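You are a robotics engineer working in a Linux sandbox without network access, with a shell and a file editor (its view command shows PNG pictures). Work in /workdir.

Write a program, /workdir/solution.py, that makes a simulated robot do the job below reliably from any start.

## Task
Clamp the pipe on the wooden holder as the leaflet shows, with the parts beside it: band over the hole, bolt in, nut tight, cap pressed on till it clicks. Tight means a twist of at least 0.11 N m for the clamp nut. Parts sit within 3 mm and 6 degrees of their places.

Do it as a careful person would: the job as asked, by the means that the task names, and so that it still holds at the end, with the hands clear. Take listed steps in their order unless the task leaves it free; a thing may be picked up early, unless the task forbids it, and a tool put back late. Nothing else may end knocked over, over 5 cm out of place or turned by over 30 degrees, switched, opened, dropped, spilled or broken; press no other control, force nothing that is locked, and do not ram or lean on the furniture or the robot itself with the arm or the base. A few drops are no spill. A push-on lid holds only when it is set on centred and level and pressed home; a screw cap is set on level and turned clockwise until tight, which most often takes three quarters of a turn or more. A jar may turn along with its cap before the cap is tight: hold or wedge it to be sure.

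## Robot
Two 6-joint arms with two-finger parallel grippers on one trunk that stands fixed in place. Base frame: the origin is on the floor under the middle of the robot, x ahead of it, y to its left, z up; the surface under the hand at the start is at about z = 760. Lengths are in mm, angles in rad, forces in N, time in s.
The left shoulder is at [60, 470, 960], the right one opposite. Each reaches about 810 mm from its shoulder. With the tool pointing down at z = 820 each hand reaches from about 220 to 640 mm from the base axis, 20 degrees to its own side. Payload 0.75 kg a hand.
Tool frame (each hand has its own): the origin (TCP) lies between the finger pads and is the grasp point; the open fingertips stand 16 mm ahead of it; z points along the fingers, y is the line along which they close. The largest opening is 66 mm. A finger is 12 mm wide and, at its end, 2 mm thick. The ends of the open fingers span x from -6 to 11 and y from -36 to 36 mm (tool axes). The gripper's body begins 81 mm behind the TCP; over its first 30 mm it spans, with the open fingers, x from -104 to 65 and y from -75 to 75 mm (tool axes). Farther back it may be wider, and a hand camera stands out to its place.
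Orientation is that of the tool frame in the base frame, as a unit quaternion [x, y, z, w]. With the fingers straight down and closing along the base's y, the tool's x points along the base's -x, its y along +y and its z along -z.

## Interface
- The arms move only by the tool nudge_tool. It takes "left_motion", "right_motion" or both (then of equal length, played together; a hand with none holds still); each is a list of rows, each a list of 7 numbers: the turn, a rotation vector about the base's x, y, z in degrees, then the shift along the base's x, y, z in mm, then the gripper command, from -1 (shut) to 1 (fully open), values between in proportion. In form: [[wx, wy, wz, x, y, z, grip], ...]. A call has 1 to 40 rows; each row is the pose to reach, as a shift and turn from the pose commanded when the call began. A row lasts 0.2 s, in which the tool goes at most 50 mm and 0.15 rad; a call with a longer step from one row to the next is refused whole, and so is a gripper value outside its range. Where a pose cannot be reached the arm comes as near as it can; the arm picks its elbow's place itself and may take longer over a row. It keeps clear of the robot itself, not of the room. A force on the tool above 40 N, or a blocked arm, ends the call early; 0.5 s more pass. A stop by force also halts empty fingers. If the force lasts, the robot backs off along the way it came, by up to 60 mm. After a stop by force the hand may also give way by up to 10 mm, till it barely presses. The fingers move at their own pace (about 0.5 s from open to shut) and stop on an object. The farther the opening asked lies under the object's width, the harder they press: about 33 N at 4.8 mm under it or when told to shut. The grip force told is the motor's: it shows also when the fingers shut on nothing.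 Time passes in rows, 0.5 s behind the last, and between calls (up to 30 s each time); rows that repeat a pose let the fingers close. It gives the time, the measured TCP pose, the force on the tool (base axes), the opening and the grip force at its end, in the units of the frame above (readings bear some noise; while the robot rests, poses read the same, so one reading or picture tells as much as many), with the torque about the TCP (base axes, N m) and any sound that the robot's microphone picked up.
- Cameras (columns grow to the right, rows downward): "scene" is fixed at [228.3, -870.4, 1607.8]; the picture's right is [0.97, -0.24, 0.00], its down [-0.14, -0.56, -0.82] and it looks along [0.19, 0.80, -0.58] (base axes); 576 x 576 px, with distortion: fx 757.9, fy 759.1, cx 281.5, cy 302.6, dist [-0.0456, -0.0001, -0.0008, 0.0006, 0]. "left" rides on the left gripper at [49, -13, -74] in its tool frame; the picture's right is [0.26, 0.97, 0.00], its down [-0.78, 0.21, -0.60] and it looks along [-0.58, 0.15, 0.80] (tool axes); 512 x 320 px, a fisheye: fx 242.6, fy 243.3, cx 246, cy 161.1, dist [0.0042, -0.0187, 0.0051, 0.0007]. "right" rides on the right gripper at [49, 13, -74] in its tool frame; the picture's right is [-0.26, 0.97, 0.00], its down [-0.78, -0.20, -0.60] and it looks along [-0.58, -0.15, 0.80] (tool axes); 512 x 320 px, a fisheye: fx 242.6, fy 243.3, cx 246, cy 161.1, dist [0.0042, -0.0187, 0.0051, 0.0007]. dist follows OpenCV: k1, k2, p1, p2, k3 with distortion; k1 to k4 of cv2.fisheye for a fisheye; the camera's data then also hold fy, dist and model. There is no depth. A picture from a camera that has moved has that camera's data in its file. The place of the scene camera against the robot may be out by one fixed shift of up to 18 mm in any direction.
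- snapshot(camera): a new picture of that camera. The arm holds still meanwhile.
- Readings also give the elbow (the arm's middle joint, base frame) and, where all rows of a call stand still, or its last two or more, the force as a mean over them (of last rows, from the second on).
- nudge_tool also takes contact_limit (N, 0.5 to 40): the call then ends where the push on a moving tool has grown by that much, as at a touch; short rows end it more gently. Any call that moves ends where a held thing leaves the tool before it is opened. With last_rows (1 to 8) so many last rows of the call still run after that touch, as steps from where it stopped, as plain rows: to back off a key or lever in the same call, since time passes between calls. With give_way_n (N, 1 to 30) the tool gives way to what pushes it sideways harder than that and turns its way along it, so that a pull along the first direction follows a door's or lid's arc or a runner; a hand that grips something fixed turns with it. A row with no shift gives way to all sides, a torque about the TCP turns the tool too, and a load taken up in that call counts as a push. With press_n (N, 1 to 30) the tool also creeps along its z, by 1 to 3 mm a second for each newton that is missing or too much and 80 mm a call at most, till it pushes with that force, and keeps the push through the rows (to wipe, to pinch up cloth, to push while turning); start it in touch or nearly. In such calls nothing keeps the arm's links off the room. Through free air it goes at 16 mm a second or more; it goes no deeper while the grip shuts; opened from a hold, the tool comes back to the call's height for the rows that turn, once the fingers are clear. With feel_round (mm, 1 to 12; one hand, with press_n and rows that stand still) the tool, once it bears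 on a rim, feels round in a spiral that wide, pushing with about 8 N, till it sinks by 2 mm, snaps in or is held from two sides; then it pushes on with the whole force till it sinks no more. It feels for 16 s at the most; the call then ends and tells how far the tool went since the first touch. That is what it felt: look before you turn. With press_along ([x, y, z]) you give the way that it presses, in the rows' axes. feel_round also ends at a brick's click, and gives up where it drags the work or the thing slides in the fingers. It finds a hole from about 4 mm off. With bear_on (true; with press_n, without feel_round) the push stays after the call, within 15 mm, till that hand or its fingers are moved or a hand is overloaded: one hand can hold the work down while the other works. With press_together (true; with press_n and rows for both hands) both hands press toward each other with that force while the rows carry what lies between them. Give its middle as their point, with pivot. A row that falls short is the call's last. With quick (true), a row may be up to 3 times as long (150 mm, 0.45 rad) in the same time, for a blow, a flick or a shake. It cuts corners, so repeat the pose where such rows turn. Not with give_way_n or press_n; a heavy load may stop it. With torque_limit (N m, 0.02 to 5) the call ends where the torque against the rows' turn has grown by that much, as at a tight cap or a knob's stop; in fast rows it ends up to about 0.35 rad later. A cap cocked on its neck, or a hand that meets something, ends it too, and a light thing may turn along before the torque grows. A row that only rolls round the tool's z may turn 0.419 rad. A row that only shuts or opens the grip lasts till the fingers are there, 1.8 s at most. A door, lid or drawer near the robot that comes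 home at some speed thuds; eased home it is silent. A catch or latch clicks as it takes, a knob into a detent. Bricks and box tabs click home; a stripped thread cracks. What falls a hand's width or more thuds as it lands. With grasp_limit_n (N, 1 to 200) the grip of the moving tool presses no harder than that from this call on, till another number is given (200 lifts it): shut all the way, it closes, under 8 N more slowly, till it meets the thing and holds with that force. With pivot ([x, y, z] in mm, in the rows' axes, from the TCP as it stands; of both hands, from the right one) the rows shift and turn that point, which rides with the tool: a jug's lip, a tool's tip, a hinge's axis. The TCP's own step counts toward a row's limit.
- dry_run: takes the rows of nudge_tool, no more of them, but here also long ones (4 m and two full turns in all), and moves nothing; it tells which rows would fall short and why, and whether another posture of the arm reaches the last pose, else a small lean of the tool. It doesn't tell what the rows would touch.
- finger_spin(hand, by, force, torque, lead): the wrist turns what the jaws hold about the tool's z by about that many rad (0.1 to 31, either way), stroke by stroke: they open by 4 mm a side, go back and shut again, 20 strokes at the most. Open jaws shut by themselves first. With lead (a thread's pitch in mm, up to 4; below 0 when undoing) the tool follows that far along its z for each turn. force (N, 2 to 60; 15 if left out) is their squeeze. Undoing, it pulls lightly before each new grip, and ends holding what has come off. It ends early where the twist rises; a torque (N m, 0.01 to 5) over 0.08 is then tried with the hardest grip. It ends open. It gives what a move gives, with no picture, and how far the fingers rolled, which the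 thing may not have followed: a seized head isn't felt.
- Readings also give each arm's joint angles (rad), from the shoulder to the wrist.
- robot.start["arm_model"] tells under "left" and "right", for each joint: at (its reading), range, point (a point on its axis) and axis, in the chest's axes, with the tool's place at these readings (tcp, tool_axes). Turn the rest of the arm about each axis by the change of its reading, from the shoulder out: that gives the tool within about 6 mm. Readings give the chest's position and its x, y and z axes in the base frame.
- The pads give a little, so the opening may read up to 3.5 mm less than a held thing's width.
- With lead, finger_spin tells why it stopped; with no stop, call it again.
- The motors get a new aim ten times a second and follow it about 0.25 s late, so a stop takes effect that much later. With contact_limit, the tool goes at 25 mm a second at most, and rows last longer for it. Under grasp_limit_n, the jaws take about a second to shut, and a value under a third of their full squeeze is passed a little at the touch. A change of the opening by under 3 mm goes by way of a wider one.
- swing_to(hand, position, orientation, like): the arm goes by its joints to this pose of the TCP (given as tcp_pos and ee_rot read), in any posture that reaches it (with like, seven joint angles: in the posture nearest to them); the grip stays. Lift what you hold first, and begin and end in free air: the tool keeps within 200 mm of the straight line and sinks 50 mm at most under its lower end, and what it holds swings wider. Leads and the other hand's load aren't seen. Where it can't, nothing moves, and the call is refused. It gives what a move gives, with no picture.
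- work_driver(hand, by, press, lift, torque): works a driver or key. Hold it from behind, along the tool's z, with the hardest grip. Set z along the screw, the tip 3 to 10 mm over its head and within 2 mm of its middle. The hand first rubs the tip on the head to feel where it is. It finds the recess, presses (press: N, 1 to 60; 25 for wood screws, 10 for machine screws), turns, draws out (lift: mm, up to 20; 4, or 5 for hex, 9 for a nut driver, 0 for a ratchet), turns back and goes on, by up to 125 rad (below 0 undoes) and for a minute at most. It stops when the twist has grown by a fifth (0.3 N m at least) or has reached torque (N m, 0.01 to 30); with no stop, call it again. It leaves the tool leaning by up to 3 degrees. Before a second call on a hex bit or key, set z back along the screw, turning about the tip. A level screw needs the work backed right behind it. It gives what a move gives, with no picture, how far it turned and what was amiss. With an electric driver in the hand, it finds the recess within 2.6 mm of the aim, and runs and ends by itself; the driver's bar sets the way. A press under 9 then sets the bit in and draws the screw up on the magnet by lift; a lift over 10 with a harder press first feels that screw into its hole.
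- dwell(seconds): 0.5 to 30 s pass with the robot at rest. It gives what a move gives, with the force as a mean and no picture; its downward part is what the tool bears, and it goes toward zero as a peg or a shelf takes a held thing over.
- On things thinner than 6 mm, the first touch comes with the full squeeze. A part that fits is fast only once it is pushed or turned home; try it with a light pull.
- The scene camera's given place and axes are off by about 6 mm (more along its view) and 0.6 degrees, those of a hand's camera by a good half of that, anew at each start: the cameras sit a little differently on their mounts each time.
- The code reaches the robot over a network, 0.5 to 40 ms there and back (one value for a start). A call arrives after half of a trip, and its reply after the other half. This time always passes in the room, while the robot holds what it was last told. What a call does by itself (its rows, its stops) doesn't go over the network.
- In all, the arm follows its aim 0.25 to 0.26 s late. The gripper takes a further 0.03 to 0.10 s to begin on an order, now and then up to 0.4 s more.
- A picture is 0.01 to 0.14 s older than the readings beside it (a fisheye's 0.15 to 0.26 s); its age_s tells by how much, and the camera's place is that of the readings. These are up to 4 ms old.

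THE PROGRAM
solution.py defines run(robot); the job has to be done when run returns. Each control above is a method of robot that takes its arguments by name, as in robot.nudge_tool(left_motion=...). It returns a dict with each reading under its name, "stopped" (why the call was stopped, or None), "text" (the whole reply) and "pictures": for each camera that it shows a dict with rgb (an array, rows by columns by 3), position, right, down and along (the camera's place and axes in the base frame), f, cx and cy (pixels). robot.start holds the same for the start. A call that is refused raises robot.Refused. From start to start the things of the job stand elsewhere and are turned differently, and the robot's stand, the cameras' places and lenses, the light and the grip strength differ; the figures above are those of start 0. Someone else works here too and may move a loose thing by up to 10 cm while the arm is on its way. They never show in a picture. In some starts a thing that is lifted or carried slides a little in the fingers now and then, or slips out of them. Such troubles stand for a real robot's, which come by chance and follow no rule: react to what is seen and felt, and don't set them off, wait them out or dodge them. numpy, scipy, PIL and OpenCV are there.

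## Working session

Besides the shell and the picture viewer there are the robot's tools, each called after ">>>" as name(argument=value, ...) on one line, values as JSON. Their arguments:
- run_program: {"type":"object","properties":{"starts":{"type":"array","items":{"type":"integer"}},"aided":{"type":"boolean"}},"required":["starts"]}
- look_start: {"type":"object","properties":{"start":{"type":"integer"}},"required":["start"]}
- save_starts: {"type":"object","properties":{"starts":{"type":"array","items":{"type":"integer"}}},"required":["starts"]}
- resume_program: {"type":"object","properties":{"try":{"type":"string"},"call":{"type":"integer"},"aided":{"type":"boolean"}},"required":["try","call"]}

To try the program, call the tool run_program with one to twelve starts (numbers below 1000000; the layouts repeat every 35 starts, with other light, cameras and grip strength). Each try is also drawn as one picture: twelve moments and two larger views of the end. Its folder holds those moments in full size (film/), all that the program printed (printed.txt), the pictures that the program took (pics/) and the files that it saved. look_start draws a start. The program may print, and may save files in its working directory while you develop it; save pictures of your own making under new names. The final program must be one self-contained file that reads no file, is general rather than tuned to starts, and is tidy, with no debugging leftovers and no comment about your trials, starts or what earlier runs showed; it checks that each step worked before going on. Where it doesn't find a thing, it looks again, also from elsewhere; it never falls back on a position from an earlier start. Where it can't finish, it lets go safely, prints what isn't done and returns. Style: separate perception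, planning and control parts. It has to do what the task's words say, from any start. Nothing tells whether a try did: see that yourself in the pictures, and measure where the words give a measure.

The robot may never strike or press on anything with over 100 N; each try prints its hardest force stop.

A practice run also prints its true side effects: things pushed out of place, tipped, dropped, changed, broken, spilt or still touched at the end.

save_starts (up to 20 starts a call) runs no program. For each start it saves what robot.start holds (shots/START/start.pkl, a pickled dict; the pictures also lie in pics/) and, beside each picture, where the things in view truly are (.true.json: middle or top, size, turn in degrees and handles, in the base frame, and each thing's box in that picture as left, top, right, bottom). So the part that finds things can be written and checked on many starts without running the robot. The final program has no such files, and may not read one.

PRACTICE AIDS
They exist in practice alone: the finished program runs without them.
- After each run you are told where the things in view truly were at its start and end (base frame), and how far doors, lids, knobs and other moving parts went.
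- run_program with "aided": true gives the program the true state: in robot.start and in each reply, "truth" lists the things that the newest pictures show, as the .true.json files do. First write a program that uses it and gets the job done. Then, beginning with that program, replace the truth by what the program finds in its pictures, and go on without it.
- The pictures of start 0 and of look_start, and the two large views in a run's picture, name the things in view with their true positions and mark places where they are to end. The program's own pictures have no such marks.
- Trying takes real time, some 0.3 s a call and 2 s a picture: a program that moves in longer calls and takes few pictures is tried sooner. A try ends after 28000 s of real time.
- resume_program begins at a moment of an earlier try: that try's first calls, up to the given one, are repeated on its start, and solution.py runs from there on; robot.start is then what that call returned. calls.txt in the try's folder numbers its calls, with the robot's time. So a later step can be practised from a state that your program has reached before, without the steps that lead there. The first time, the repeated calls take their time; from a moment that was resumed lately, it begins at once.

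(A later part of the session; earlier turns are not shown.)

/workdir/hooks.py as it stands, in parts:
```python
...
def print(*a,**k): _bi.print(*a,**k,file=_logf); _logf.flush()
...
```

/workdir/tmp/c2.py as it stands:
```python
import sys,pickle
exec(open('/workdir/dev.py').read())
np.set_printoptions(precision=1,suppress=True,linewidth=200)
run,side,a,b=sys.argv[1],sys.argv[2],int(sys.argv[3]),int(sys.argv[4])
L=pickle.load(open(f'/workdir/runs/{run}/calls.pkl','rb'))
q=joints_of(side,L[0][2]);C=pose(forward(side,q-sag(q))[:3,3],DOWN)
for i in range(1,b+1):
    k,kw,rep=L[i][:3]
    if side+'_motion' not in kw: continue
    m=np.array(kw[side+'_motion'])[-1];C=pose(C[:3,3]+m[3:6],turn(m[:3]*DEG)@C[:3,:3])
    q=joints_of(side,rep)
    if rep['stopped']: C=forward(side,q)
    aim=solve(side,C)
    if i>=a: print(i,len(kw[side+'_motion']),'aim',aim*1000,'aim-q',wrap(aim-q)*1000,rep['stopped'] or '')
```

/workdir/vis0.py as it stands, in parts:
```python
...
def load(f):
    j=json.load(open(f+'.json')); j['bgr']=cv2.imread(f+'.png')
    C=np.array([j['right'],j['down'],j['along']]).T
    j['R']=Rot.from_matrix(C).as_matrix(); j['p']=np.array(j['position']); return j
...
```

>>> run_program(starts=[2,3,4,5,6,7,8,12,14,18,25,27], aided=true)

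```text
start 2: the simulator could not run this start; take another

start 3: the program ran to its end; ended at 2470 s after 917 calls; force stops 1, the hardest at 40 N; side effects: none; picture: runs/019_start3/film.png
truly, at the start (base frame, mm): steel band clamp middle [550.0, -48.0, 773.0], turned -96.0 degrees; short carriage bolt middle [443.0, -62.0, 775.0], turned 81.0 degrees; clamp nut middle [437.0, 184.0, 764.0], turned -159.0 degrees; white end cap middle [498.0, -138.0, 773.0], turned 119.0 degrees; tall socket middle [373.0, 174.0, 792.0], turned -74.0 degrees; clamp leaflet middle [707.0, 116.0, 854.0], turned -80.0 degrees; spare repair clamp sprung half middle [426.0, -581.0, 990.0], turned to 16.4 degrees (shut 0.0, open 60.0); spare repair clamp middle [420.0, -582.0, 965.0], turned -80.0 degrees
truly, at the end (base frame, mm): steel band clamp middle [503.0, 63.0, 801.0], turned -90.0 degrees; short carriage bolt middle [482.0, 109.0, 813.0], turned 154.0 degrees; clamp nut middle [482.0, 109.0, 827.0], turned 127.0 degrees; white end cap middle [498.0, -138.0, 773.0], turned 119.0 degrees; spare repair clamp sprung half middle [426.0, -581.0, 990.0], turned to 16.4 degrees (shut 0.0, open 60.0); tall socket middle [373.0, 174.0, 792.0], turned -74.0 degrees; carriage bolt middle [389.0, -697.0, 968.0], turned 120.0 degrees; steel parts dish middle [620.0, -590.0, 981.0], turned -90.0 degrees
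truly, parts that move: spare repair clamp sprung half turns from 0 (shut) to 60 (open) degrees: 16.4 at the start, 16.4 to 16.4 on the way, 16.4 at the end; hose connector release collar slides from 0 (shut) to 4 (open) mm: -0 at the start, -0 to -0 on the way, -0 at the end

start 4: the simulator could not run this start; take another

start 5: the simulator could not run this start; take another

start 6: the simulator could not run this start; take another

start 7: the simulator could not run this start; take another

start 8: the simulator could not run this start; take another

start 12: the simulator could not run this start; take another

start 14: the program ran to its end; ended at 914 s after 361 calls; force stops 2, the hardest at 40 N; side effects: none; picture: runs/019_start14/film.png
truly, at the start (base frame, mm): steel band clamp middle [536.0, 40.0, 773.0], turned -109.0 degrees; short carriage bolt middle [394.0, 89.0, 775.0], turned -3.0 degrees; clamp nut middle [390.0, 134.0, 764.0], turned 102.0 degrees; white end cap middle [365.0, -20.0, 773.0], turned 133.0 degrees; tall socket middle [441.0, 305.0, 792.0], turned -94.0 degrees; clamp leaflet middle [665.0, 277.0, 854.0], turned -78.0 degrees; spare repair clamp sprung half middle [426.0, -481.0, 990.0], turned to 16.4 degrees (shut 0.0, open 60.0); spare repair clamp middle [420.0, -482.0, 965.0], turned -80.0 degrees
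truly, at the end (base frame, mm): steel band clamp middle [500.0, 223.0, 810.0], turned -90.0 degrees; short carriage bolt middle [480.0, 223.0, 813.0], turned -7.0 degrees; clamp nut middle [480.0, 223.0, 821.0], turned 112.0 degrees; white end cap middle [365.0, -20.0, 773.0], turned 133.0 degrees; spare repair clamp sprung half middle [426.0, -481.0, 990.0], turned to 16.4 degrees (shut 0.0, open 60.0); spare repair clamp middle [420.0, -482.0, 965.0], turned -80.0 degrees; tall socket middle [441.0, 305.0, 792.0], turned -94.0 degrees; small 7/16 inch socket middle [500.0, -630.0, 974.0], turned -90.0 degrees; steel parts dish middle [620.0, -490.0, 981.0], turned -90.0 degrees; large 3/4 inch socket middle [500.0, -690.0, 974.0], turned -50.0 degrees; clamp leaflet middle [665.0, 277.0, 854.0], turned -78.0 degrees; top tool cabinet drawer middle [406.0, -720.0, 872.0], slid to 0.0 (shut 0.0, open 375.0)
truly, parts that move: spare repair clamp sprung half turns from 0 (shut) to 60 (open) degrees: 16.4 at the start, 16.4 to 16.4 on the way, 16.4 at the end; top tool cabinet drawer slides from 0 (shut) to 375 (open) mm: 0 at the start, 0 to 0 on the way, 0 at the end; red supply valve lever turns from 0 (shut) to 90 (open) degrees: 0 at the start, 0 to 0 on the way, 0 at the end; hose connector release collar slides from 0 (shut) to 4 (open) mm: -0 at the start, -0 to -0 on the way, -0 at the end

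start 18: the program ran to its end; ended at 2336 s after 785 calls; force stops 1, the hardest at 40 N; side effects: none; picture: runs/019_start18/film.png
truly, at the start (base frame, mm): steel band clamp middle [499.0, -80.0, 773.0], turned -83.0 degrees; short carriage bolt middle [349.0, -6.0, 775.0], turned 117.0 degrees; clamp nut middle [306.0, 113.0, 764.0], turned -154.0 degrees; white end cap middle [324.0, -121.0, 773.0], turned -113.0 degrees; tall socket middle [378.0, 126.0, 792.0], turned -72.0 degrees; clamp leaflet middle [629.0, 31.0, 854.0], turned -90.0 degrees
truly, at the end (base frame, mm): steel band clamp middle [453.0, 68.0, 801.0], turned -90.0 degrees; short carriage bolt middle [432.0, 110.0, 813.0], turned -19.0 degrees; clamp nut middle [432.0, 110.0, 828.0], turned 114.0 degrees; white end cap middle [324.0, -121.0, 773.0], turned -113.0 degrees; spare repair clamp middle [370.0, -582.0, 965.0], turned -80.0 degrees; tall socket middle [378.0, 126.0, 792.0], turned -72.0 degrees; carriage bolt middle [339.0, -697.0, 968.0], turned 120.0 degrees; 3/8 inch hex nut middle [338.0, -694.0, 968.0], turned 120.0 degrees; steel parts dish middle [570.0, -590.0, 981.0], turned -90.0 degrees
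truly, parts that move: spare repair clamp sprung half turns from 0 (shut) to 60 (open) degrees: 16.4 at the start, 16.4 to 16.4 on the way, 16.4 at the end; blue bleed cock turns from 0 (shut) to 90 (open) degrees: 0 at the start, 0 to 0 on the way, 0 at the end

start 25: the program ran to its end; ended at 977 s after 397 calls; force stops 0; side effects: none; picture: runs/019_start25/film.png
truly, at the start (base frame, mm): steel band clamp middle [617.0, -82.0, 773.0], turned -95.0 degrees; short carriage bolt middle [433.0, 43.0, 775.0], turned -49.0 degrees; clamp nut middle [419.0, 207.0, 764.0], turned 74.0 degrees; white end cap middle [430.0, -40.0, 773.0], turned 104.0 degrees; tall socket middle [459.0, 220.0, 792.0], turned -104.0 degrees
truly, at the end (base frame, mm): steel band clamp middle [550.0, 171.0, 810.0], turned -90.0 degrees; short carriage bolt middle [527.0, 171.0, 813.0], turned -4.0 degrees; clamp nut middle [527.0, 171.0, 823.0], turned 140.0 degrees; white end cap middle [430.0, -40.0, 773.0], turned 104.0 degrees; spare repair clamp sprung half middle [476.0, -531.0, 990.0], turned to 16.4 degrees (shut 0.0, open 60.0); spare repair clamp middle [470.0, -532.0, 965.0], turned -80.0 degrees; tall socket middle [459.0, 220.0, 792.0], turned -104.0 degrees; carriage bolt middle [440.0, -647.0, 968.0], turned 120.0 degrees; steel parts dish middle [670.0, -540.0, 981.0], turned -90.0 degrees; small 7/16 inch socket middle [550.0, -680.0, 974.0], turned -90.0 degrees
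truly, parts that move: spare repair clamp sprung half turns from 0 (shut) to 60 (open) degrees: 16.4 at the start, 16.4 to 16.4 on the way, 16.4 at the end; blue bleed cock turns from 0 (shut) to 90 (open) degrees: 0 at the start, 0 to 0 on the way, 0 at the end

start 27: the simulator could not run this start; take another
```

```bash
cd /workdir; ls -la --time-style=full-iso runs/019_* | grep -v "^total" | cut -c24- | head -70; free -g; df -h /workdir | tail -1; nproc; tail -n 3 runs/019_*/log.txt | cut -c1-200
```

```text
nt   4096 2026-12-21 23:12:27.765641586 +0000 .
nt   4096 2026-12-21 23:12:55.945641586 +0000 ..
nt   4096 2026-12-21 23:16:30.765641586 +0000 .link
nt   2474 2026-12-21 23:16:28.785641586 +0000 log.txt
nt   4096 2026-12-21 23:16:28.245228406 +0000 pics
nt      0 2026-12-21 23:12:24.669641586 +0000 printed.txt
nt 117128 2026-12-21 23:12:23.749641586 +0000 solution.py


nt     4096 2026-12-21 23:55:43.425641586 +0000 .
nt     4096 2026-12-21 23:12:55.945641586 +0000 ..
nt   665233 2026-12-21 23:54:56.517641586 +0000 calls.pkl
nt     7949 1970-01-01 00:00:00.000000000 +0000 calls.txt
nt     4096 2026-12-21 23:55:42.765641586 +0000 film
nt  1292821 1970-01-01 00:00:00.000000000 +0000 film.png
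nt    22019 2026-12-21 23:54:56.505641586 +0000 log.txt
nt    12288 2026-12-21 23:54:16.633641586 +0000 pics
nt 65385547 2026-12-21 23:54:56.717641586 +0000 pics.pkl
nt        0 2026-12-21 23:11:52.733645428 +0000 printed.txt
nt   117128 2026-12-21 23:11:52.022033952 +0000 solution.py


nt      4096 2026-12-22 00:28:18.329641586 +0000 .
nt      4096 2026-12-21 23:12:55.945641586 +0000 ..
nt   1558171 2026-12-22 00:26:44.185641586 +0000 calls.pkl
nt     17817 1970-01-01 00:00:00.000000000 +0000 calls.txt
nt      4096 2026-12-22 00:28:18.049641586 +0000 film
nt   1299569 1970-01-01 00:00:00.000000000 +0000 film.png
nt     43717 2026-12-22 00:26:44.165641586 +0000 log.txt
nt     20480 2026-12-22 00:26:13.713641586 +0000 pics
nt 140297298 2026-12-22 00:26:44.417641586 +0000 pics.pkl
nt         0 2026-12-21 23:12:25.805641586 +0000 printed.txt
nt    117128 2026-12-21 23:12:24.792554274 +0000 solution.py


nt   4096 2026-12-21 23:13:00.901641586 +0000 .
nt   4096 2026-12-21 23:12:55.945641586 +0000 ..
nt  12288 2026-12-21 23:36:27.001641586 +0000 .link
nt   5512 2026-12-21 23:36:28.869641586 +0000 log.txt
nt   4096 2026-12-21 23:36:26.981641586 +0000 pics
nt      0 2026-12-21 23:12:55.378391797 +0000 printed.txt
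nt 117128 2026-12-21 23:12:54.576963727 +0000 solution.py


nt     4096 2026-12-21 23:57:04.301641586 +0000 .
nt     4096 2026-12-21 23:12:55.945641586 +0000 ..
nt   737886 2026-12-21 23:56:14.693641586 +0000 calls.pkl
nt     8779 1970-01-01 00:00:00.000000000 +0000 calls.txt
nt     4096 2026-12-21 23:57:03.501641586 +0000 film
nt  1275627 1970-01-01 00:00:00.000000000 +0000 film.png
nt    20746 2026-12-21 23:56:14.681641586 +0000 log.txt
nt    12288 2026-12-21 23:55:25.401641586 +0000 pics
nt 65356698 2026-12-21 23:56:14.877641586 +0000 pics.pkl
nt        0 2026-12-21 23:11:52.733645428 +0000 printed.txt
nt   117128 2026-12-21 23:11:51.982398379 +0000 solution.py


nt   4096 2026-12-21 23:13:02.281641586 +0000 .
nt   4096 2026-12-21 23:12:55.945641586 +0000 ..
nt  12288 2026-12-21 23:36:28.365641586 +0000 .link
nt   6968 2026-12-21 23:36:02.753641586 +0000 log.txt
nt   4096 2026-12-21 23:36:28.305641586 +0000 pics
nt      0 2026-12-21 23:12:56.986088788 +0000 printed.txt
nt 117128 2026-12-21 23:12:55.994419018 +0000 solution.py


nt      4096 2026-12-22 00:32:00.685641586 +0000 .
nt      4096 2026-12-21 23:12:55.945641586 +0000 ..
nt   1804866 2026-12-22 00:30:21.969641586 +0000 calls.pkl
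               total        used        free      shared  buff/cache   available
Mem:               3           0           3           0           0           3
Swap:              0           0           0
/dev/vda        252G  3.4G   78G   5% /
2
==> runs/019_start12/log.txt <==
PICK right band #63 t228
  #66 r band ok 0.49 n206 d2.2/0 (-151.4 -328.4 15.5) r10.9 y179 E(0.6 -2.0 -0.5) T t11 y179
  #68 r band ok 0.44 n199 d0.8/0 (-151.3 -328.6 15.5) r10.9 y179 E(0.7 -2.2 -0.5) T t11 y179

==> runs/019_start14/log.txt <==
RECOVER  #355 t2557
  #358 set_gap r 65.9 f 0.0
END calls 361 wall 2582 cpu 150 {'nudge_tool': (252, 1232), 'snapshot': (109, 290)}

==> runs/019_start18/log.txt <==
RECOVER  #778 t4426
  #781 set_gap r 65.5 f 0.0
END calls 785 wall 4456 cpu 238 {'nudge_tool': (550, 2853), 'snapshot': (235, 519)}

==> runs/019_start2/log.txt <==
  #189 r holder NO 0.00 n0 d0.0/0 
  #193 r holder NO 0.80 n11 d0.0/0 
  #195 r holder NO 0.48 n16 d0.0/0 

==> runs/019_start25/log.txt <==
RECOVER  #391 t2635
  #394 set_gap r 66.0 f 0.0
END calls 397 wall 2660 cpu 156 {'nudge_tool': (288, 1176), 'snapshot': (109, 567)}

==> runs/019_start27/log.txt <==
  #176 r band ok 0.35 n239 d0.2/1 (-0.0 -1.1 49.3) r-3.0 y-0 E(1.3 -1.4 0.5) T t5 y0
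FIT_BOLT  #176 t1380
INSPECT bolt #176 t1380

==> runs/019_start3/log.txt <==
RECOVER  #910 t4655
  #913 set_gap r 66.1 f 0.0
END calls 917 wall 4675 cpu 241 {'nudge_tool': (672, 2878), 'snapshot': (245, 803)}

==> runs/019_start4/log.txt <==
FIT_BAND  #55 t259
INSPECT band #55 t259
  #58 r band ok 0.44 n235 d4.3/0 (39.9 -238.5 15.8) r-11.0 y5 E(-0.5 -1.2 -0.2) T t11 y6

==> runs/019_start5/log.txt <==
INSPECT band #158 t1347
  #160 r band NO 0.34 n213 d0.0/0 (33.8 -161.0 16.2) r-10.3 y-20 E(0.4 -0.8 0.1) T t11 y-20
SEARCH  #160 t1364

==> runs/019_start6/log.txt <==
  #208 r band ok 0.35 n134 d0.2/0 (0.1 0.8 49.4) r-0.5 y-0 E(1.4 -0.4 -0.8) T t0 y0
  #208 r bolt ok 0.30 n30 d0.2/0 (-37.5 1.1 37.6) t1 y-0 E(1.5 -0.2 -0.4) T t0 y92
  #208 r nut ok 0.29 n38 d0.1/0 (-37.6 -0.5 75.7) t1 y31 E(0.8 0.2 0.8) T t3 y-32 slip(0 -1 -0 -0 -1 3)

==> runs/019_start7/log.txt <==
CARRY_BAND  #196 t1427
  MOVED band [451.0, -28.0, 812.0] -> [450.0, 8.0, 810.0] -90.0 1 at #197
  #198 l band ok 0.36 n126 d0.2/0 (-0.0 -2.2 49.3) r1.8 y0 E(1.3 -0.5 -0.2) T t1 y0

==> runs/019_start8/log.txt <==
  #30 find bolt 0.66 ('(-92 -45 0)', 'T', '(-93 -46 15)') n8
  #30 find nut 0.61 ('(-38 -128 0)', 'T', '(-38 -128 4)') n8
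  #44 r holder ok 0.43 n36 d2.8/0 
```

```bash
cd /workdir; dmesg 2>/dev/null | tail -5; cat > tl.sh <<'E'
#!/bin/bash
# tl.sh run first last : log between call numbers, without plain successful looks
awk -v a=$2 -v b=$3 '{ if (match($0,/#[0-9]+/)) n=substr($0,RSTART+1,RLENGTH-1)+0; if (n>=a && n<=b) print }' /workdir/runs/$1/log.txt | cut -c1-${W:-150}
E
chmod +x tl.sh; for s in 3 14 18 25; do echo == $s; grep -v "^  #" runs/019_start$s/log.txt | grep -v MOVED | awk '{printf "%s | ", $0}' | cut -c1-2500; echo; done
```

```text
== 3
LAYOUT 3 [517.3, 109.7] | LOOK_ROUND  #0 t0 | SEARCH  #10 t53 | FIT_BAND  #33 t168 | INSPECT band #33 t168 | PICK right band #36 t189 | PUT_DOWN right #56 t222 | INSPECT band #65 t242 | PICK left band #68 t858 | SLIP_ON  #87 t921 | FIT_BOLT  #119 t1062 | INSPECT bolt #119 t1062 | SEARCH  #122 t1081 | INSPECT bolt #135 t1147 | PICK right bolt #141 t1174 | PUT_DOWN right #163 t1219 | INSPECT bolt #171 t1245 | PICK left bolt #178 t1277 | SHOVE_BAND  #201 t1382 | HOOK_BAND  #211 t1428 | WRIGGLE  #230 t1927 | bolt: the bolt ran into something | RECOVER  #239 t1972 | LAY_ASIDE left #241 t1977 | PUT_DOWN left #241 t1977 | FIT_BOLT  #256 t2028 | INSPECT bolt #256 t2028 | PICK left bolt #263 t2054 | SHOVE_BAND  #282 t2125 | HOOK_BAND  #289 t2141 | bolt: the bolt did not get under the lug | RECOVER  #344 t2282 | LAY_ASIDE left #346 t2286 | PUT_DOWN left #346 t2286 | FIT_BOLT  #358 t2328 | INSPECT bolt #358 t2328 | PICK left bolt #365 t2349 | SHOVE_BAND  #381 t2406 | HOOK_BAND  #385 t2416 | WRIGGLE  #430 t2525 | CARRY_BAND  #433 t2534 | WRIGGLE  #436 t2547 | FIT_NUT  #447 t2580 | INSPECT nut #447 t2580 | PICK left nut #454 t2614 | START_NUT  #474 t2655 | TIGHTEN  #502 t2756 | nut: the nut did not get tight | RECOVER  #632 t3379 | FIT_NUT  #639 t3399 |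 REACH_FOR_NUT  #639 t3399 | TIGHTEN  #646 t3429 | nut: the nut did not get tight | RECOVER  #769 t4002 | FIT_NUT  #776 t4020 | REACH_FOR_NUT  #776 t4020 | TIGHTEN  #784 t4045 | nut: the nut did not get tight | RECOVER  #910 t4655 | END calls 917 wall 4675 cpu 241 {'nudge_tool': (672, 2878), 'snapshot': (245, 803)} | 

== 14
LAYOUT 14 [517.3, 209.7] | LOOK_ROUND  #0 t1 | SEARCH  #10 t58 | FIT_BAND  #33 t163 | INSPECT band #33 t163 | PICK left band #35 t174 | SLIP_ON  #52 t205 | FIT_BOLT  #84 t935 | INSPECT bolt #84 t935 | PICK left bolt #92 t982 | SHOVE_BAND  #112 t1055 | HOOK_BAND  #122 t1102 | WRIGGLE  #142 t1174 | CARRY_BAND  #145 t1185 | WRIGGLE  #157 t1234 | FIT_NUT  #172 t1295 | INSPECT nut #172 t1295 | PICK left nut #179 t1343 | START_NUT  #195 t1391 | TIGHTEN  #224 t1975 | nut: the fingers did not find the nut | RECOVER  #268 t2226 | FIT_NUT  #274 t2247 | REACH_FOR_NUT  #274 t2247 | TIGHTEN  #282 t2276 | TIGHT 0.3 | WRENCH  #306 t2415 | nut: the fingers did not find the nut | RECOVER  #338 t2490 | FIT_NUT  #344 t2513 | REACH_FOR_NUT  #344 t2513 | TIGHTEN  #352 t2546 | nut: the fingers did not find the nut | RECOVER  #355 t2557 | END calls 361 wall 2582 cpu 150 {'nudge_tool': (252, 1232), 'snapshot': (109, 290)} | 

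== 18
LAYOUT 18 [467.29999999999995, 109.7] | LOOK_ROUND  #0 t0 | SEARCH  #10 t60 | FIT_BAND  #82 t987 | INSPECT band #82 t987 | PICK right band #84 t998 | SLIP_ON  #103 t1050 | FIT_BOLT  #137 t1203 | INSPECT bolt #137 t1203 | SEARCH  #141 t1220 | INSPECT bolt #153 t1268 | PICK left bolt #161 t1319 | SHOVE_BAND  #182 t1424 | HOOK_BAND  #194 t1917 | WRIGGLE  #207 t1959 | bolt: the bolt ran into something | RECOVER  #221 t2026 | LAY_ASIDE left #223 t2032 | PUT_DOWN left #223 t2032 | FIT_BOLT  #235 t2089 | INSPECT bolt #235 t2089 | PICK left bolt #242 t2113 | SHOVE_BAND  #263 t2180 | HOOK_BAND  #268 t2193 | WRIGGLE  #325 t2333 | CARRY_BAND  #328 t2342 | WRIGGLE  #334 t2363 | FIT_NUT  #345 t2391 | INSPECT nut #345 t2391 | PICK left nut #351 t2413 | START_NUT  #369 t2446 | TIGHTEN  #393 t2552 | nut: the nut did not get tight | RECOVER  #506 t3162 | FIT_NUT  #513 t3188 | REACH_FOR_NUT  #513 t3188 | TIGHTEN  #521 t3227 | nut: the nut did not get tight | RECOVER  #636 t3803 | FIT_NUT  #643 t3829 | REACH_FOR_NUT  #643 t3829 | TIGHTEN  #653 t3867 | nut: the nut did not get tight | RECOVER  #778 t4426 | END calls 785 wall 4456 cpu 238 {'nudge_tool': (550, 2853), 'snapshot': (235, 519)} | 

== 25
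LAYOUT 25 [567.3, 159.7] | LOOK_ROUND  #0 t1 | SEARCH  #10 t65 | FIT_BAND  #33 t175 | INSPECT band #33 t175 | PICK right band #36 t194 | PUT_DOWN right #54 t230 | INSPECT band #64 t252 | PICK left band #67 t261 | SLIP_ON  #91 t941 | FIT_BOLT  #146 t1165 | INSPECT bolt #146 t1165 | PICK left bolt #154 t1199 | SHOVE_BAND  #175 t1271 | HOOK_BAND  #185 t1329 | WRIGGLE  #205 t1420 | CARRY_BAND  #208 t1435 | WRIGGLE  #214 t1468 | FIT_NUT  #225 t1961 | INSPECT nut #225 t1961 | PICK left nut #231 t1984 | START_NUT  #249 t2021 | TIGHTEN  #273 t2129 | TIGHT 0.19 | WRENCH  #324 t2409 | nut: the fingers did not find the nut | RECOVER  #349 t2479 | FIT_NUT  #355 t2500 | REACH_FOR_NUT  #355 t2500 | TIGHTEN  #363 t2532 | nut: the fingers did not find the nut | RECOVER  #370 t2555 | FIT_NUT  #376 t2581 | REACH_FOR_NUT  #376 t2581 | TIGHTEN  #386 t2620 | nut: the fingers did not find the nut | RECOVER  #391 t2635 | END calls 397 wall 2660 cpu 156 {'nudge_tool': (288, 1176), 'snapshot': (109, 567)} | 
```

```bash
cd /workdir; ./tl.sh 019_start14 215 361 | grep -v " l band ok\| r band ok" | head -150
```

```text
  #215 l nut NO 0.21 n38 d0.0/0 (-38.6 0.4 66.9) t0 y-15 E(0.7 0.1 0.0) T t2 y226 slip(-0 -0 1 -1 0 -0)
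  #216 r nut ok 0.27 n26 d0.4/1 (-38.6 0.4 66.6) t1 y-15 E(0.8 0.1 -0.3) T t2 y226 slip(-0 -0 0 -2 1 -0)
  #217 roll 60 True q5 0.681 lag 17 M 0.14 gap 13.4 tip(-39.2 1.9 66.2) F(2 0 9)
  #218 line l (-2.6 0.0 -4.9)(0.4 0.3 -0.1) F(10 -7 -2)
  #219 l nut ok 0.33 n38 d0.2/1 (-41.1 0.5 68.0) t1 y-74 E(1.2 0.3 1.1) T t2 y167 slip(-0 -1 0 -1 -0 -0)
  #220 r nut ok 0.33 n58 d0.1/1 (-41.0 0.5 68.0) t1 y-74 E(1.3 0.3 0.2) T t2 y167 slip(-0 -1 0 -2 -1 -0)
  #221 line l (-1.9 -0.4 1.4)(-0.1 -0.1 0.2) F(-9 6 5)
  #223 l nut ok 0.35 n68 d1.7/1 (-34.9 0.9 66.4) t1 y-73 E(1.5 -0.3 -0.5) T t0 y167
  #224 r nut ok 0.28 n68 d0.9/0 (-34.7 0.7 65.8) t1 y-74 E(1.7 -0.6 -1.1) T t0 y167
TIGHTEN  #224 t1975
  #225 roll -180 True q5 -2.466 lag -8 M -0.02 gap 25.4 tip(-35.0 1.0 63.1) F(0 1 0)
  #228 set_gap l 13.4 f 20.1
  #229 roll 300 True q5 2.787 lag 14 M 0.08 gap 13.4 tip(-34.9 1.5 59.1) F(-1 0 0)
  #231 l nut ok 0.43 n68 d0.8/3 (-35.2 1.4 64.0) t0 y169 E(1.1 0.1 -0.9) T t0 y229
  #232 r nut ok 0.30 n26 d0.1/0 (-35.1 1.4 64.2) t0 y169 E(1.2 0.1 -0.6) T t0 y229
  #233 roll -300 True q5 -2.426 lag -9 M -0.12 gap 25.5 tip(-35.0 0.8 58.0) F(2 -2 1)
  #237 set_gap l 13.4 f 17.9
  #238 roll 300 True q5 2.815 lag 2 M 0.06 gap 13.3 tip(-34.9 -1.5 61.8) F(2 -2 0)
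  #240 l nut ok 0.35 n60 d0.7/3 (-35.7 -1.8 63.0) t0 y169 E(1.6 -0.1 -0.9) T t0 y-69
  #241 r nut ok 0.27 n32 d0.7/0 (-35.2 -1.8 64.0) t1 y168 E(2.1 -0.1 0.1) T t0 y-69
  #242 roll -300 True q5 -2.405 lag -14 M -0.12 gap 24.7 tip(-34.1 -1.7 63.3) F(4 -2 -1)
  #247 set_gap l 13.7 f 18.9
  #248 roll 300 True q5 2.820 lag 1 M 0.12 gap 13.7 tip(-35.5 -0.8 61.9) F(-0 -0 0)
  #250 l nut ok 0.35 n60 d1.8/4 (-34.3 -1.7 61.6) t0 y169 E(1.0 0.0 -1.2) T t0 y-11
  #251 r nut NO 0.16 n26 d0.0/0 (-34.2 -1.6 61.9) t1 y169 E(1.2 0.0 -0.9) T t0 y-11
  #252 roll -300 True q5 -2.402 lag -13 M -0.08 gap 24.5 tip(-34.5 -0.2 63.8) F(2 0 -2)
  #255 set_gap l 13.8 f 18.8
  #256 roll 300 True q5 2.822 lag 6 M 0.13 gap 13.8 tip(-34.8 0.7 58.0) F(-7 3 2)
  #258 l nut ok 0.35 n68 d0.8/2 (-34.3 0.5 60.2) t0 y166 E(0.9 0.2 -0.7) T t0 y46
  #259 r nut NO 0.17 n26 d0.0/0 (-34.3 0.5 60.4) t0 y166 E(1.1 0.2 -0.5) T t0 y46
  #260 roll -300 True q5 -2.389 lag -19 M -0.24 gap 20.8 tip(-61.1 -14.0 55.1) F(-17 2 10)
  #263 nudge_tool: stopped in row 3 (left hand): the arm was blocked (hand on something outside); the commanded pose is now the measured one
  #265 nudge_tool: stopped in row 2 (left hand): the force on the tool passed its limit at 40 N (the readings are from after the stop); the commanded 
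  #267 nudge_tool: stopped in row 3 (left hand): the force on the tool passed its limit at 40 N (the readings are from after the stop); the commanded 
  #267 settle l False n6 q2 1.43 (-27.8 -16.3 -4.6)(0.4 2.8 -2.4) F(7 -5 -1)
  #268 set_gap l 0.3 f 13.1
nut: the fingers did not find the nut
RECOVER  #268 t2226
  #271 set_gap r 65.9 f 0.1
FIT_NUT  #274 t2247
REACH_FOR_NUT  #274 t2247
  #279 l band NO 0.23 n107 d0.0/0 (-0.1 0.1 49.4) r0.4 y-0 E(1.2 8.9 -0.5) T t0 y0
  #279 l nut NO 0.12 n68 d0.0/0 (-34.3 0.5 60.4) t0 y172 E(1.0 9.2 -0.5) T t0 y-22
  #280 r nut NO 0.21 n68 d0.0/0 (-34.3 0.4 60.4) t0 y172 E(1.1 9.2 -0.4) T t0 y-22
TIGHTEN  #282 t2276
  #283 roll -120 True q5 -2.527 lag 5 M -0.07 gap 24.9 tip(-37.1 -2.9 67.9) F(-4 3 1)
  #287 set_gap l 15.3 f 15.4
  MOVED band [500.0, 202.0, 810.0] -> [501.0, 213.0, 810.0] -90.0 1 at #288
  #288 roll 300 True q5 2.724 lag 9 M 0.08 gap 13.6 tip(-37.6 3.1 58.0) F(-0 -1 8)
  #290 l nut NO 0.25 n68 d0.0/0 (-36.1 3.3 59.3) t0 y171 E(-0.8 1.0 -0.5) T t0 y51
  #291 r nut NO 0.22 n38 d0.0/0 (-36.1 3.3 59.5) t0 y171 E(-0.7 1.0 -0.3) T t0 y51
  #292 roll -300 True q5 -2.491 lag -12 M -0.08 gap 25.6 tip(-33.5 0.0 57.8) F(2 -0 -0)
  #296 set_gap l 14.1 f 18.8
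  #297 roll 300 True q5 2.742 lag 8 M 0.09 gap 14.1 tip(-30.8 -1.4 64.2) F(8 -5 -3)
  #299 l nut ok 0.27 n68 d1.5/5 (-34.6 -1.0 58.3) t1 y175 E(1.6 -0.3 0.4) T t0 y119
  #300 r nut NO 0.19 n49 d0.0/0 (-34.5 -0.9 58.7) t0 y175 E(1.8 -0.3 0.8) T t0 y119
  #301 roll -300 True q5 -2.471 lag -15 M -0.06 gap 24.8 tip(-31.0 -2.4 64.1) F(8 -4 -2)
  #305 set_gap l 13.6 f 19.4
  #306 nudge_tool: stopped in row 36 (left hand): the torque grew by the amount asked; the commanded pose is now the measured one
  #306 roll 300 False q5 2.183 lag 0 M -0.02 gap 13.7 tip(-35.2 1.3 57.9) F(2 -1 2)
TIGHT 0.3
WRENCH  #306 t2415
  #307 set_gap l 13.6 f 19.2
  #308 roll 2 True q5 2.196 lag 22 M 0.26 gap 13.7 tip(-35.2 1.4 57.9) F(2 -1 0)
  #309 roll 2 True q5 2.229 lag 24 M 0.27 gap 13.9 tip(-35.1 1.5 57.9) F(2 -2 2)
  #310 roll 2 True q5 2.267 lag 21 M 0.30 gap 14.0 tip(-34.9 1.5 57.8) F(2 -2 1)
  #311 roll 2 True q5 2.300 lag 23 M 0.31 gap 13.9 tip(-34.8 1.5 57.9) F(2 -1 1)
  #312 roll 2 True q5 2.334 lag 24 M 0.25 gap 14.1 tip(-34.6 1.8 57.8) F(2 -2 1)
  #313 roll 2 True q5 2.365 lag 27 M 0.31 gap 14.4 tip(-34.5 1.9 57.9) F(-5 4 -2)
  #314 roll 2 True q5 2.407 lag 20 M 0.25 gap 14.5 tip(-34.1 1.9 58.1) F(3 -1 0)
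  #315 roll 2 True q5 2.445 lag 17 M 0.24 gap 14.8 tip(-34.1 1.9 57.9) F(-2 2 -2)
  #316 roll 2 True q5 2.475 lag 22 M 0.26 gap 14.9 tip(-33.8 1.7 58.0) F(1 0 -2)
  #317 roll 2 True q5 2.506 lag 26 M 0.27 gap 14.9 tip(-33.6 1.9 58.1) F(1 -1 -2)
  #318 roll 2 True q5 2.548 lag 19 M 0.32 gap 14.9 tip(-33.3 1.9 58.2) F(1 -0 -3)
  #319 roll 2 True q5 2.585 lag 17 M 0.19 gap 15.0 tip(-33.2 2.0 58.2) F(-1 1 -2)
  #320 roll 2 True q5 2.613 lag 24 M 0.25 gap 14.9 tip(-32.9 2.1 58.2) F(3 -1 -2)
  #321 roll 2 True q5 2.651 lag 21 M 0.24 gap 14.9 tip(-32.7 2.1 58.2) F(2 -2 -2)
  #322 roll 2 True q5 2.693 lag 14 M 0.15 gap 15.1 tip(-32.5 2.3 58.3) F(0 1 -1)
  #323 roll 2 True q5 2.719 lag 23 M 0.27 gap 15.1 tip(-31.9 2.6 58.3) F(2 -1 -1)
  #324 roll 2 True q5 2.765 lag 11 M 0.10 gap 14.1 tip(-32.0 2.5 58.3) F(1 -1 -2)
  #325 roll 2 True q5 2.794 lag 17 M 0.16 gap 14.0 tip(-31.6 2.9 58.3) F(3 -1 -2)
  #326 roll 2 True q5 2.834 lag 12 M 0.11 gap 13.7 tip(-31.5 2.5 58.2) F(2 0 -2)
  #327 roll 2 True q5 2.868 lag 13 M 0.10 gap 13.4 tip(-31.5 2.6 58.4) F(-2 2 -3)
  #328 roll 2 True q5 2.904 lag 12 M 0.10 gap 13.2 tip(-31.2 2.4 58.4) F(5 -3 -2)
  #329 roll 2 True q5 2.937 lag 14 M 0.11 gap 13.2 tip(-31.1 2.3 58.5) F(-2 2 -4)
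  #330 roll 2 True q5 2.974 lag 12 M 0.17 gap 13.1 tip(-31.0 2.4 58.7) F(-2 2 -4)
  #331 roll 2 True q5 3.007 lag 14 M 0.16 gap 13.1 tip(-30.8 2.2 58.7) F(-0 1 -4)
  #333 l nut ok 0.27 n64 d1.4/5 (-34.7 4.6 57.6) t1 y150 E(2.5 0.3 0.8) T t0 y201
  #334 r nut NO 0.23 n28 d0.0/0 (-34.7 4.6 57.7) t0 y150 E(2.6 0.3 0.9) T t0 y201
  #335 roll -300 True q5 -2.218 lag 3 M -0.05 gap 25.1 tip(-35.2 1.2 57.2) F(0 0 0)
  #338 set_gap l 0.0 f 19.5
nut: the fingers did not find the nut
RECOVER  #338 t2490
  #341 set_gap r 65.9 f 0.0
FIT_NUT  #344 t2513
REACH_FOR_NUT  #344 t2513
  #349 l band NO 0.24 n115 d0.0/0 (-0.2 4.8 49.4) r0.4 y-0 E(1.1 -7.4 -0.5) T t0 y0
  #349 l nut NO 0.16 n66 d0.0/0 (-34.7 4.6 57.7) t0 y116 E(1.6 -7.7 0.9) T t0 y202
  #350 r nut NO 0.18 n58 d0.0/0 (-34.7 4.6 57.8) t0 y116 E(1.6 -7.7 0.9) T t0 y202
TIGHTEN  #352 t2546
  #353 roll -120 True q5 -2.585 lag -9 M -0.11 gap 25.0 tip(-35.5 1.0 67.3) F(-1 1 2)
  #355 set_gap l 0.0 f 9.7
nut: the fingers did not find the nut
RECOVER  #355 t2557
  #358 set_gap r 65.9 f 0.0
END calls 361 wall 2582 cpu 150 {'nudge_tool': (252, 1232), 'snapshot': (109, 290)}
```

```bash
cd /workdir; ./py tmp/c2.py 019_start14 left 222 262 | cut -c1-130;  ./py - <<'E'
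import pickle
L=pickle.load(open('/workdir/runs/019_start14/calls.pkl','rb'))
print([(i,L[i][2]['left_finger_force']) for i in range(305,333) if L[i][0]!='snapshot'])
print(L[229][2]['text']); print(L[306][2]['text'][-900:])
E
```

```text
222 2 aim [-571.9  607.4 1391.8   40.  1109.3  664.9] aim-q [ -2.9   1.4 -22.2   3.    2.3  -2.1] 
225 24 aim [ -571.9   607.4  1391.8    40.   1109.3 -2476.7] aim-q [ -2.9  -8.6 -16.2   2.    4.3 -10.7] 
226 2 aim [ -551.6   616.   1399.1     1.6  1089.7 -2439.9] aim-q [ 3.4 -5.  -8.9 -0.4  3.7  0.1] 
227 1 aim [ -553.6   611.6  1400.5     5.   1097.9 -2437.6] aim-q [ 1.4 -9.4 -7.5  5.   6.9  2.4] 
228 6 aim [ -553.6   611.6  1400.5     5.   1097.9 -2437.6] aim-q [ 1.4 -9.4 -7.5 -0.   1.9  2.4] 
229 39 aim [-553.6  611.6 1400.5    5.  1097.9 2798.4] aim-q [  1.4 -11.4  -9.5  -0.    1.9  11.4] 
230 2 aim [-553.6  611.6 1400.5    5.  1097.9 2798.4] aim-q [  1.4 -11.4  -9.5  -2.   -0.1   9.4] 
233 39 aim [ -553.6   611.6  1400.5     5.   1097.9 -2437.6] aim-q [  1.4 -13.4 -11.5   3.    4.9 -11.6] 
234 1 aim [ -554.6   595.1  1402.6     4.5  1093.2 -2432.9] aim-q [  0.4 -29.9  -9.4   2.5  -0.8  -3.9] 
235 1 aim [ -555.2   591.1  1403.9     4.5  1087.1 -2421.3] aim-q [ -0.2 -31.9  -8.1  -0.5   0.1   7.7] 
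236 1 aim [ -555.5   587.3  1404.9    -3.3  1087.6 -2418.2] aim-q [ -0.5 -30.7  -9.1  -6.3   5.6   5.8] 
237 6 aim [ -555.5   587.3  1404.9    -3.3  1087.6 -2418.2] aim-q [ -0.5 -30.7  -9.1   1.7   3.6  -2.2] 
238 39 aim [-555.5  587.3 1404.9   -3.3 1087.6 2817.8] aim-q [  1.5 -25.7 -12.1   1.7   3.6   2.8] 
239 2 aim [-555.5  587.3 1404.9   -3.3 1087.6 2817.8] aim-q [  1.5 -25.7 -12.1   1.7   3.6   2.8] 
242 39 aim [ -555.5   587.3  1404.9    -3.3  1087.6 -2418.2] aim-q [ -0.5 -23.7 -12.1   1.7   5.6 -13.2] 
243 1 aim [ -556.    607.2  1407.6     1.3  1086.4 -2412.5] aim-q [ -1.   -3.8 -11.4   1.3   4.4  -0.5] 
244 1 aim [ -556.3   613.7  1409.6     5.4  1084.  -2401.2] aim-q [-1.3 -7.3 -9.4  0.4  0.   3.8] 
245 1 aim [ -556.4   588.4  1410.9    -1.   1079.5 -2412.9] aim-q [  0.6 -32.6  -8.1  -3.   -0.5  -2.9] 
246 1 aim [ -556.7   583.5  1411.6     5.4  1079.4 -2413. ] aim-q [  0.3 -32.5  -7.4   5.4  -0.6  -3. ] 
247 6 aim [ -556.7   583.5  1411.6     5.4  1079.4 -2413. ] aim-q [  0.3 -27.5  -9.4   5.4   2.4  -3. ] 
248 39 aim [-556.7  583.5 1411.6    5.4 1079.4 2823. ] aim-q [  2.3 -23.5 -16.4   3.4   4.4   3. ] 
249 2 aim [-556.7  583.5 1411.6    5.4 1079.4 2823. ] aim-q [  2.3 -23.5 -14.4   3.4   2.4   1. ] 
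252 39 aim [ -556.7   583.5  1411.6     5.4  1079.4 -2413. ] aim-q [  0.3 -22.5 -12.4   0.4  -0.6 -11. ] 
253 1 aim [ -557.5   602.   1414.3    12.5  1072.1 -2406.3] aim-q [-0.5 -5.  -9.7  5.5 -0.9 -3.3] 
254 1 aim [ -557.9   607.7  1416.     13.3  1071.3 -2406.7] aim-q [-0.9 -6.3 -8.   1.3 -0.7 -3.7] 
255 6 aim [ -557.9   607.7  1416.     13.3  1071.3 -2406.7] aim-q [ 1.1 -6.3 -8.   1.3 -0.7  0.3] 
256 39 aim [-557.9  607.7 1416.    13.3 1071.3 2829.3] aim-q [  2.1  -8.3 -10.   -2.7  -0.7   7.3] 
257 2 aim [-557.9  607.7 1416.    13.3 1071.3 2829.3] aim-q [  2.1  -8.3 -10.   -2.7  -0.7   7.3] 
260 39 aim [ -557.9   607.7  1416.     13.3  1071.3 -2406.7] aim-q [ 48.1  -6.3 -26.   23.3 -42.7 -17.7] 
261 16 aim [ -547.6   617.3  1385.7    -5.5  1105.  -2330. ] aim-q [ 52.4  -7.7 -36.3  17.5 -35.    2. ] 
262 3 aim [ -500.    590.4  1384.3    11.1  1045.3 -2342.9] aim-q [ 95.  -32.6 -41.7  39.1 -80.7 -12.9] 
[(305, 19.4), (306, 19.6), (307, 19.2), (308, 19.3), (309, 19.5), (310, 20.2), (311, 20.1), (312, 21.0), (313, 21.4), (314, 21.9), (315, 21.9), (316, 21.9), (317, 22.1), (318, 22.4), (319, 22.9), (320, 22.7), (321, 23.1), (322, 22.1), (323, 22.0), (324, 20.8), (325, 20.0), (326, 19.8), (327, 19.0), (328, 19.3), (329, 17.5), (330, 18.2), (331, 17.8), (332, 0.1)]
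time_s: 527.7
left_tcp_pos: [480.4, 210.4, 835.3]
left_ee_rot: [0.995, -0.101, 0.006, 0.001]
left_contact_force: [-1.1, 0.0, 0.5]
left_moment: [-0.02, -0.03, 0.08]
left_finger_gap: 13.4
left_finger_force: 19.9
left_joint angles: [0.555, 0.623, 0.0, 1.41, -0.005, 1.096, -2.787]
left_elbow: [250.3, 350.0, 1168.8]
right_tcp_pos: [418.6, 67.0, 841.8]
right_ee_rot: [-0.548, 0.754, 0.207, 0.298]
right_contact_force: [-0.7, -0.6, 1.3]
right_moment: [0.0, 0.02, -0.03]
right_finger_gap: 65.9
right_finger_force: 0.0
right_joint angles: [0.916, 0.775, 0.0, 1.293, 0.552, 0.414, -0.773]
right_elbow: [212.0, -270.1, 1131.9]
left joints allow a turn about the tool's z of: [0.175, -5.76]
chest position: [-0.0, 0.1, 960.0]
chest axes: [[1.0, 0.0, 0.0], [0.0, 1.0, 0.0], [0.0, 0.0, 1.0]]
s: [480.3, 210.1, 834.2]
left_ee_rot: [0.979, 0.202, -0.002, -0.001]
left_contact_force: [2.5, -1.3, 1.8]
left_moment: [-0.03, 0.09, -0.02]
left_finger_gap: 13.7
left_finger_force: 19.6
left_joint angles: [0.553, 0.635, 0.0, 1.391, 0.0, 1.119, -2.183]
left_elbow: [253.2, 350.1, 1165.7]
right_tcp_pos: [418.0, 65.4, 841.3]
right_ee_rot: [-0.547, 0.755, 0.205, 0.298]
right_contact_force: [0.1, 0.4, 0.5]
right_moment: [0.0, -0.01, 0.02]
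right_finger_gap: 65.9
right_finger_force: 0.1
right_joint angles: [0.918, 0.771, 0.0, 1.304, 0.546, 0.405, -0.768]
right_elbow: [212.3, -271.2, 1134.8]
left joints allow a turn about the tool's z of: [0.873, -5.236]
chest position: [0.2, -0.1, 959.9]
chest axes: [[1.0, 0.0, 0.0], [0.0, 1.0, 0.0], [0.0, 0.0, 1.0]]
stops so far: 3, the hardest at 40 N
stopped in row 36 (left hand): the torque grew by the amount asked; the commanded pose is now the measured one
```

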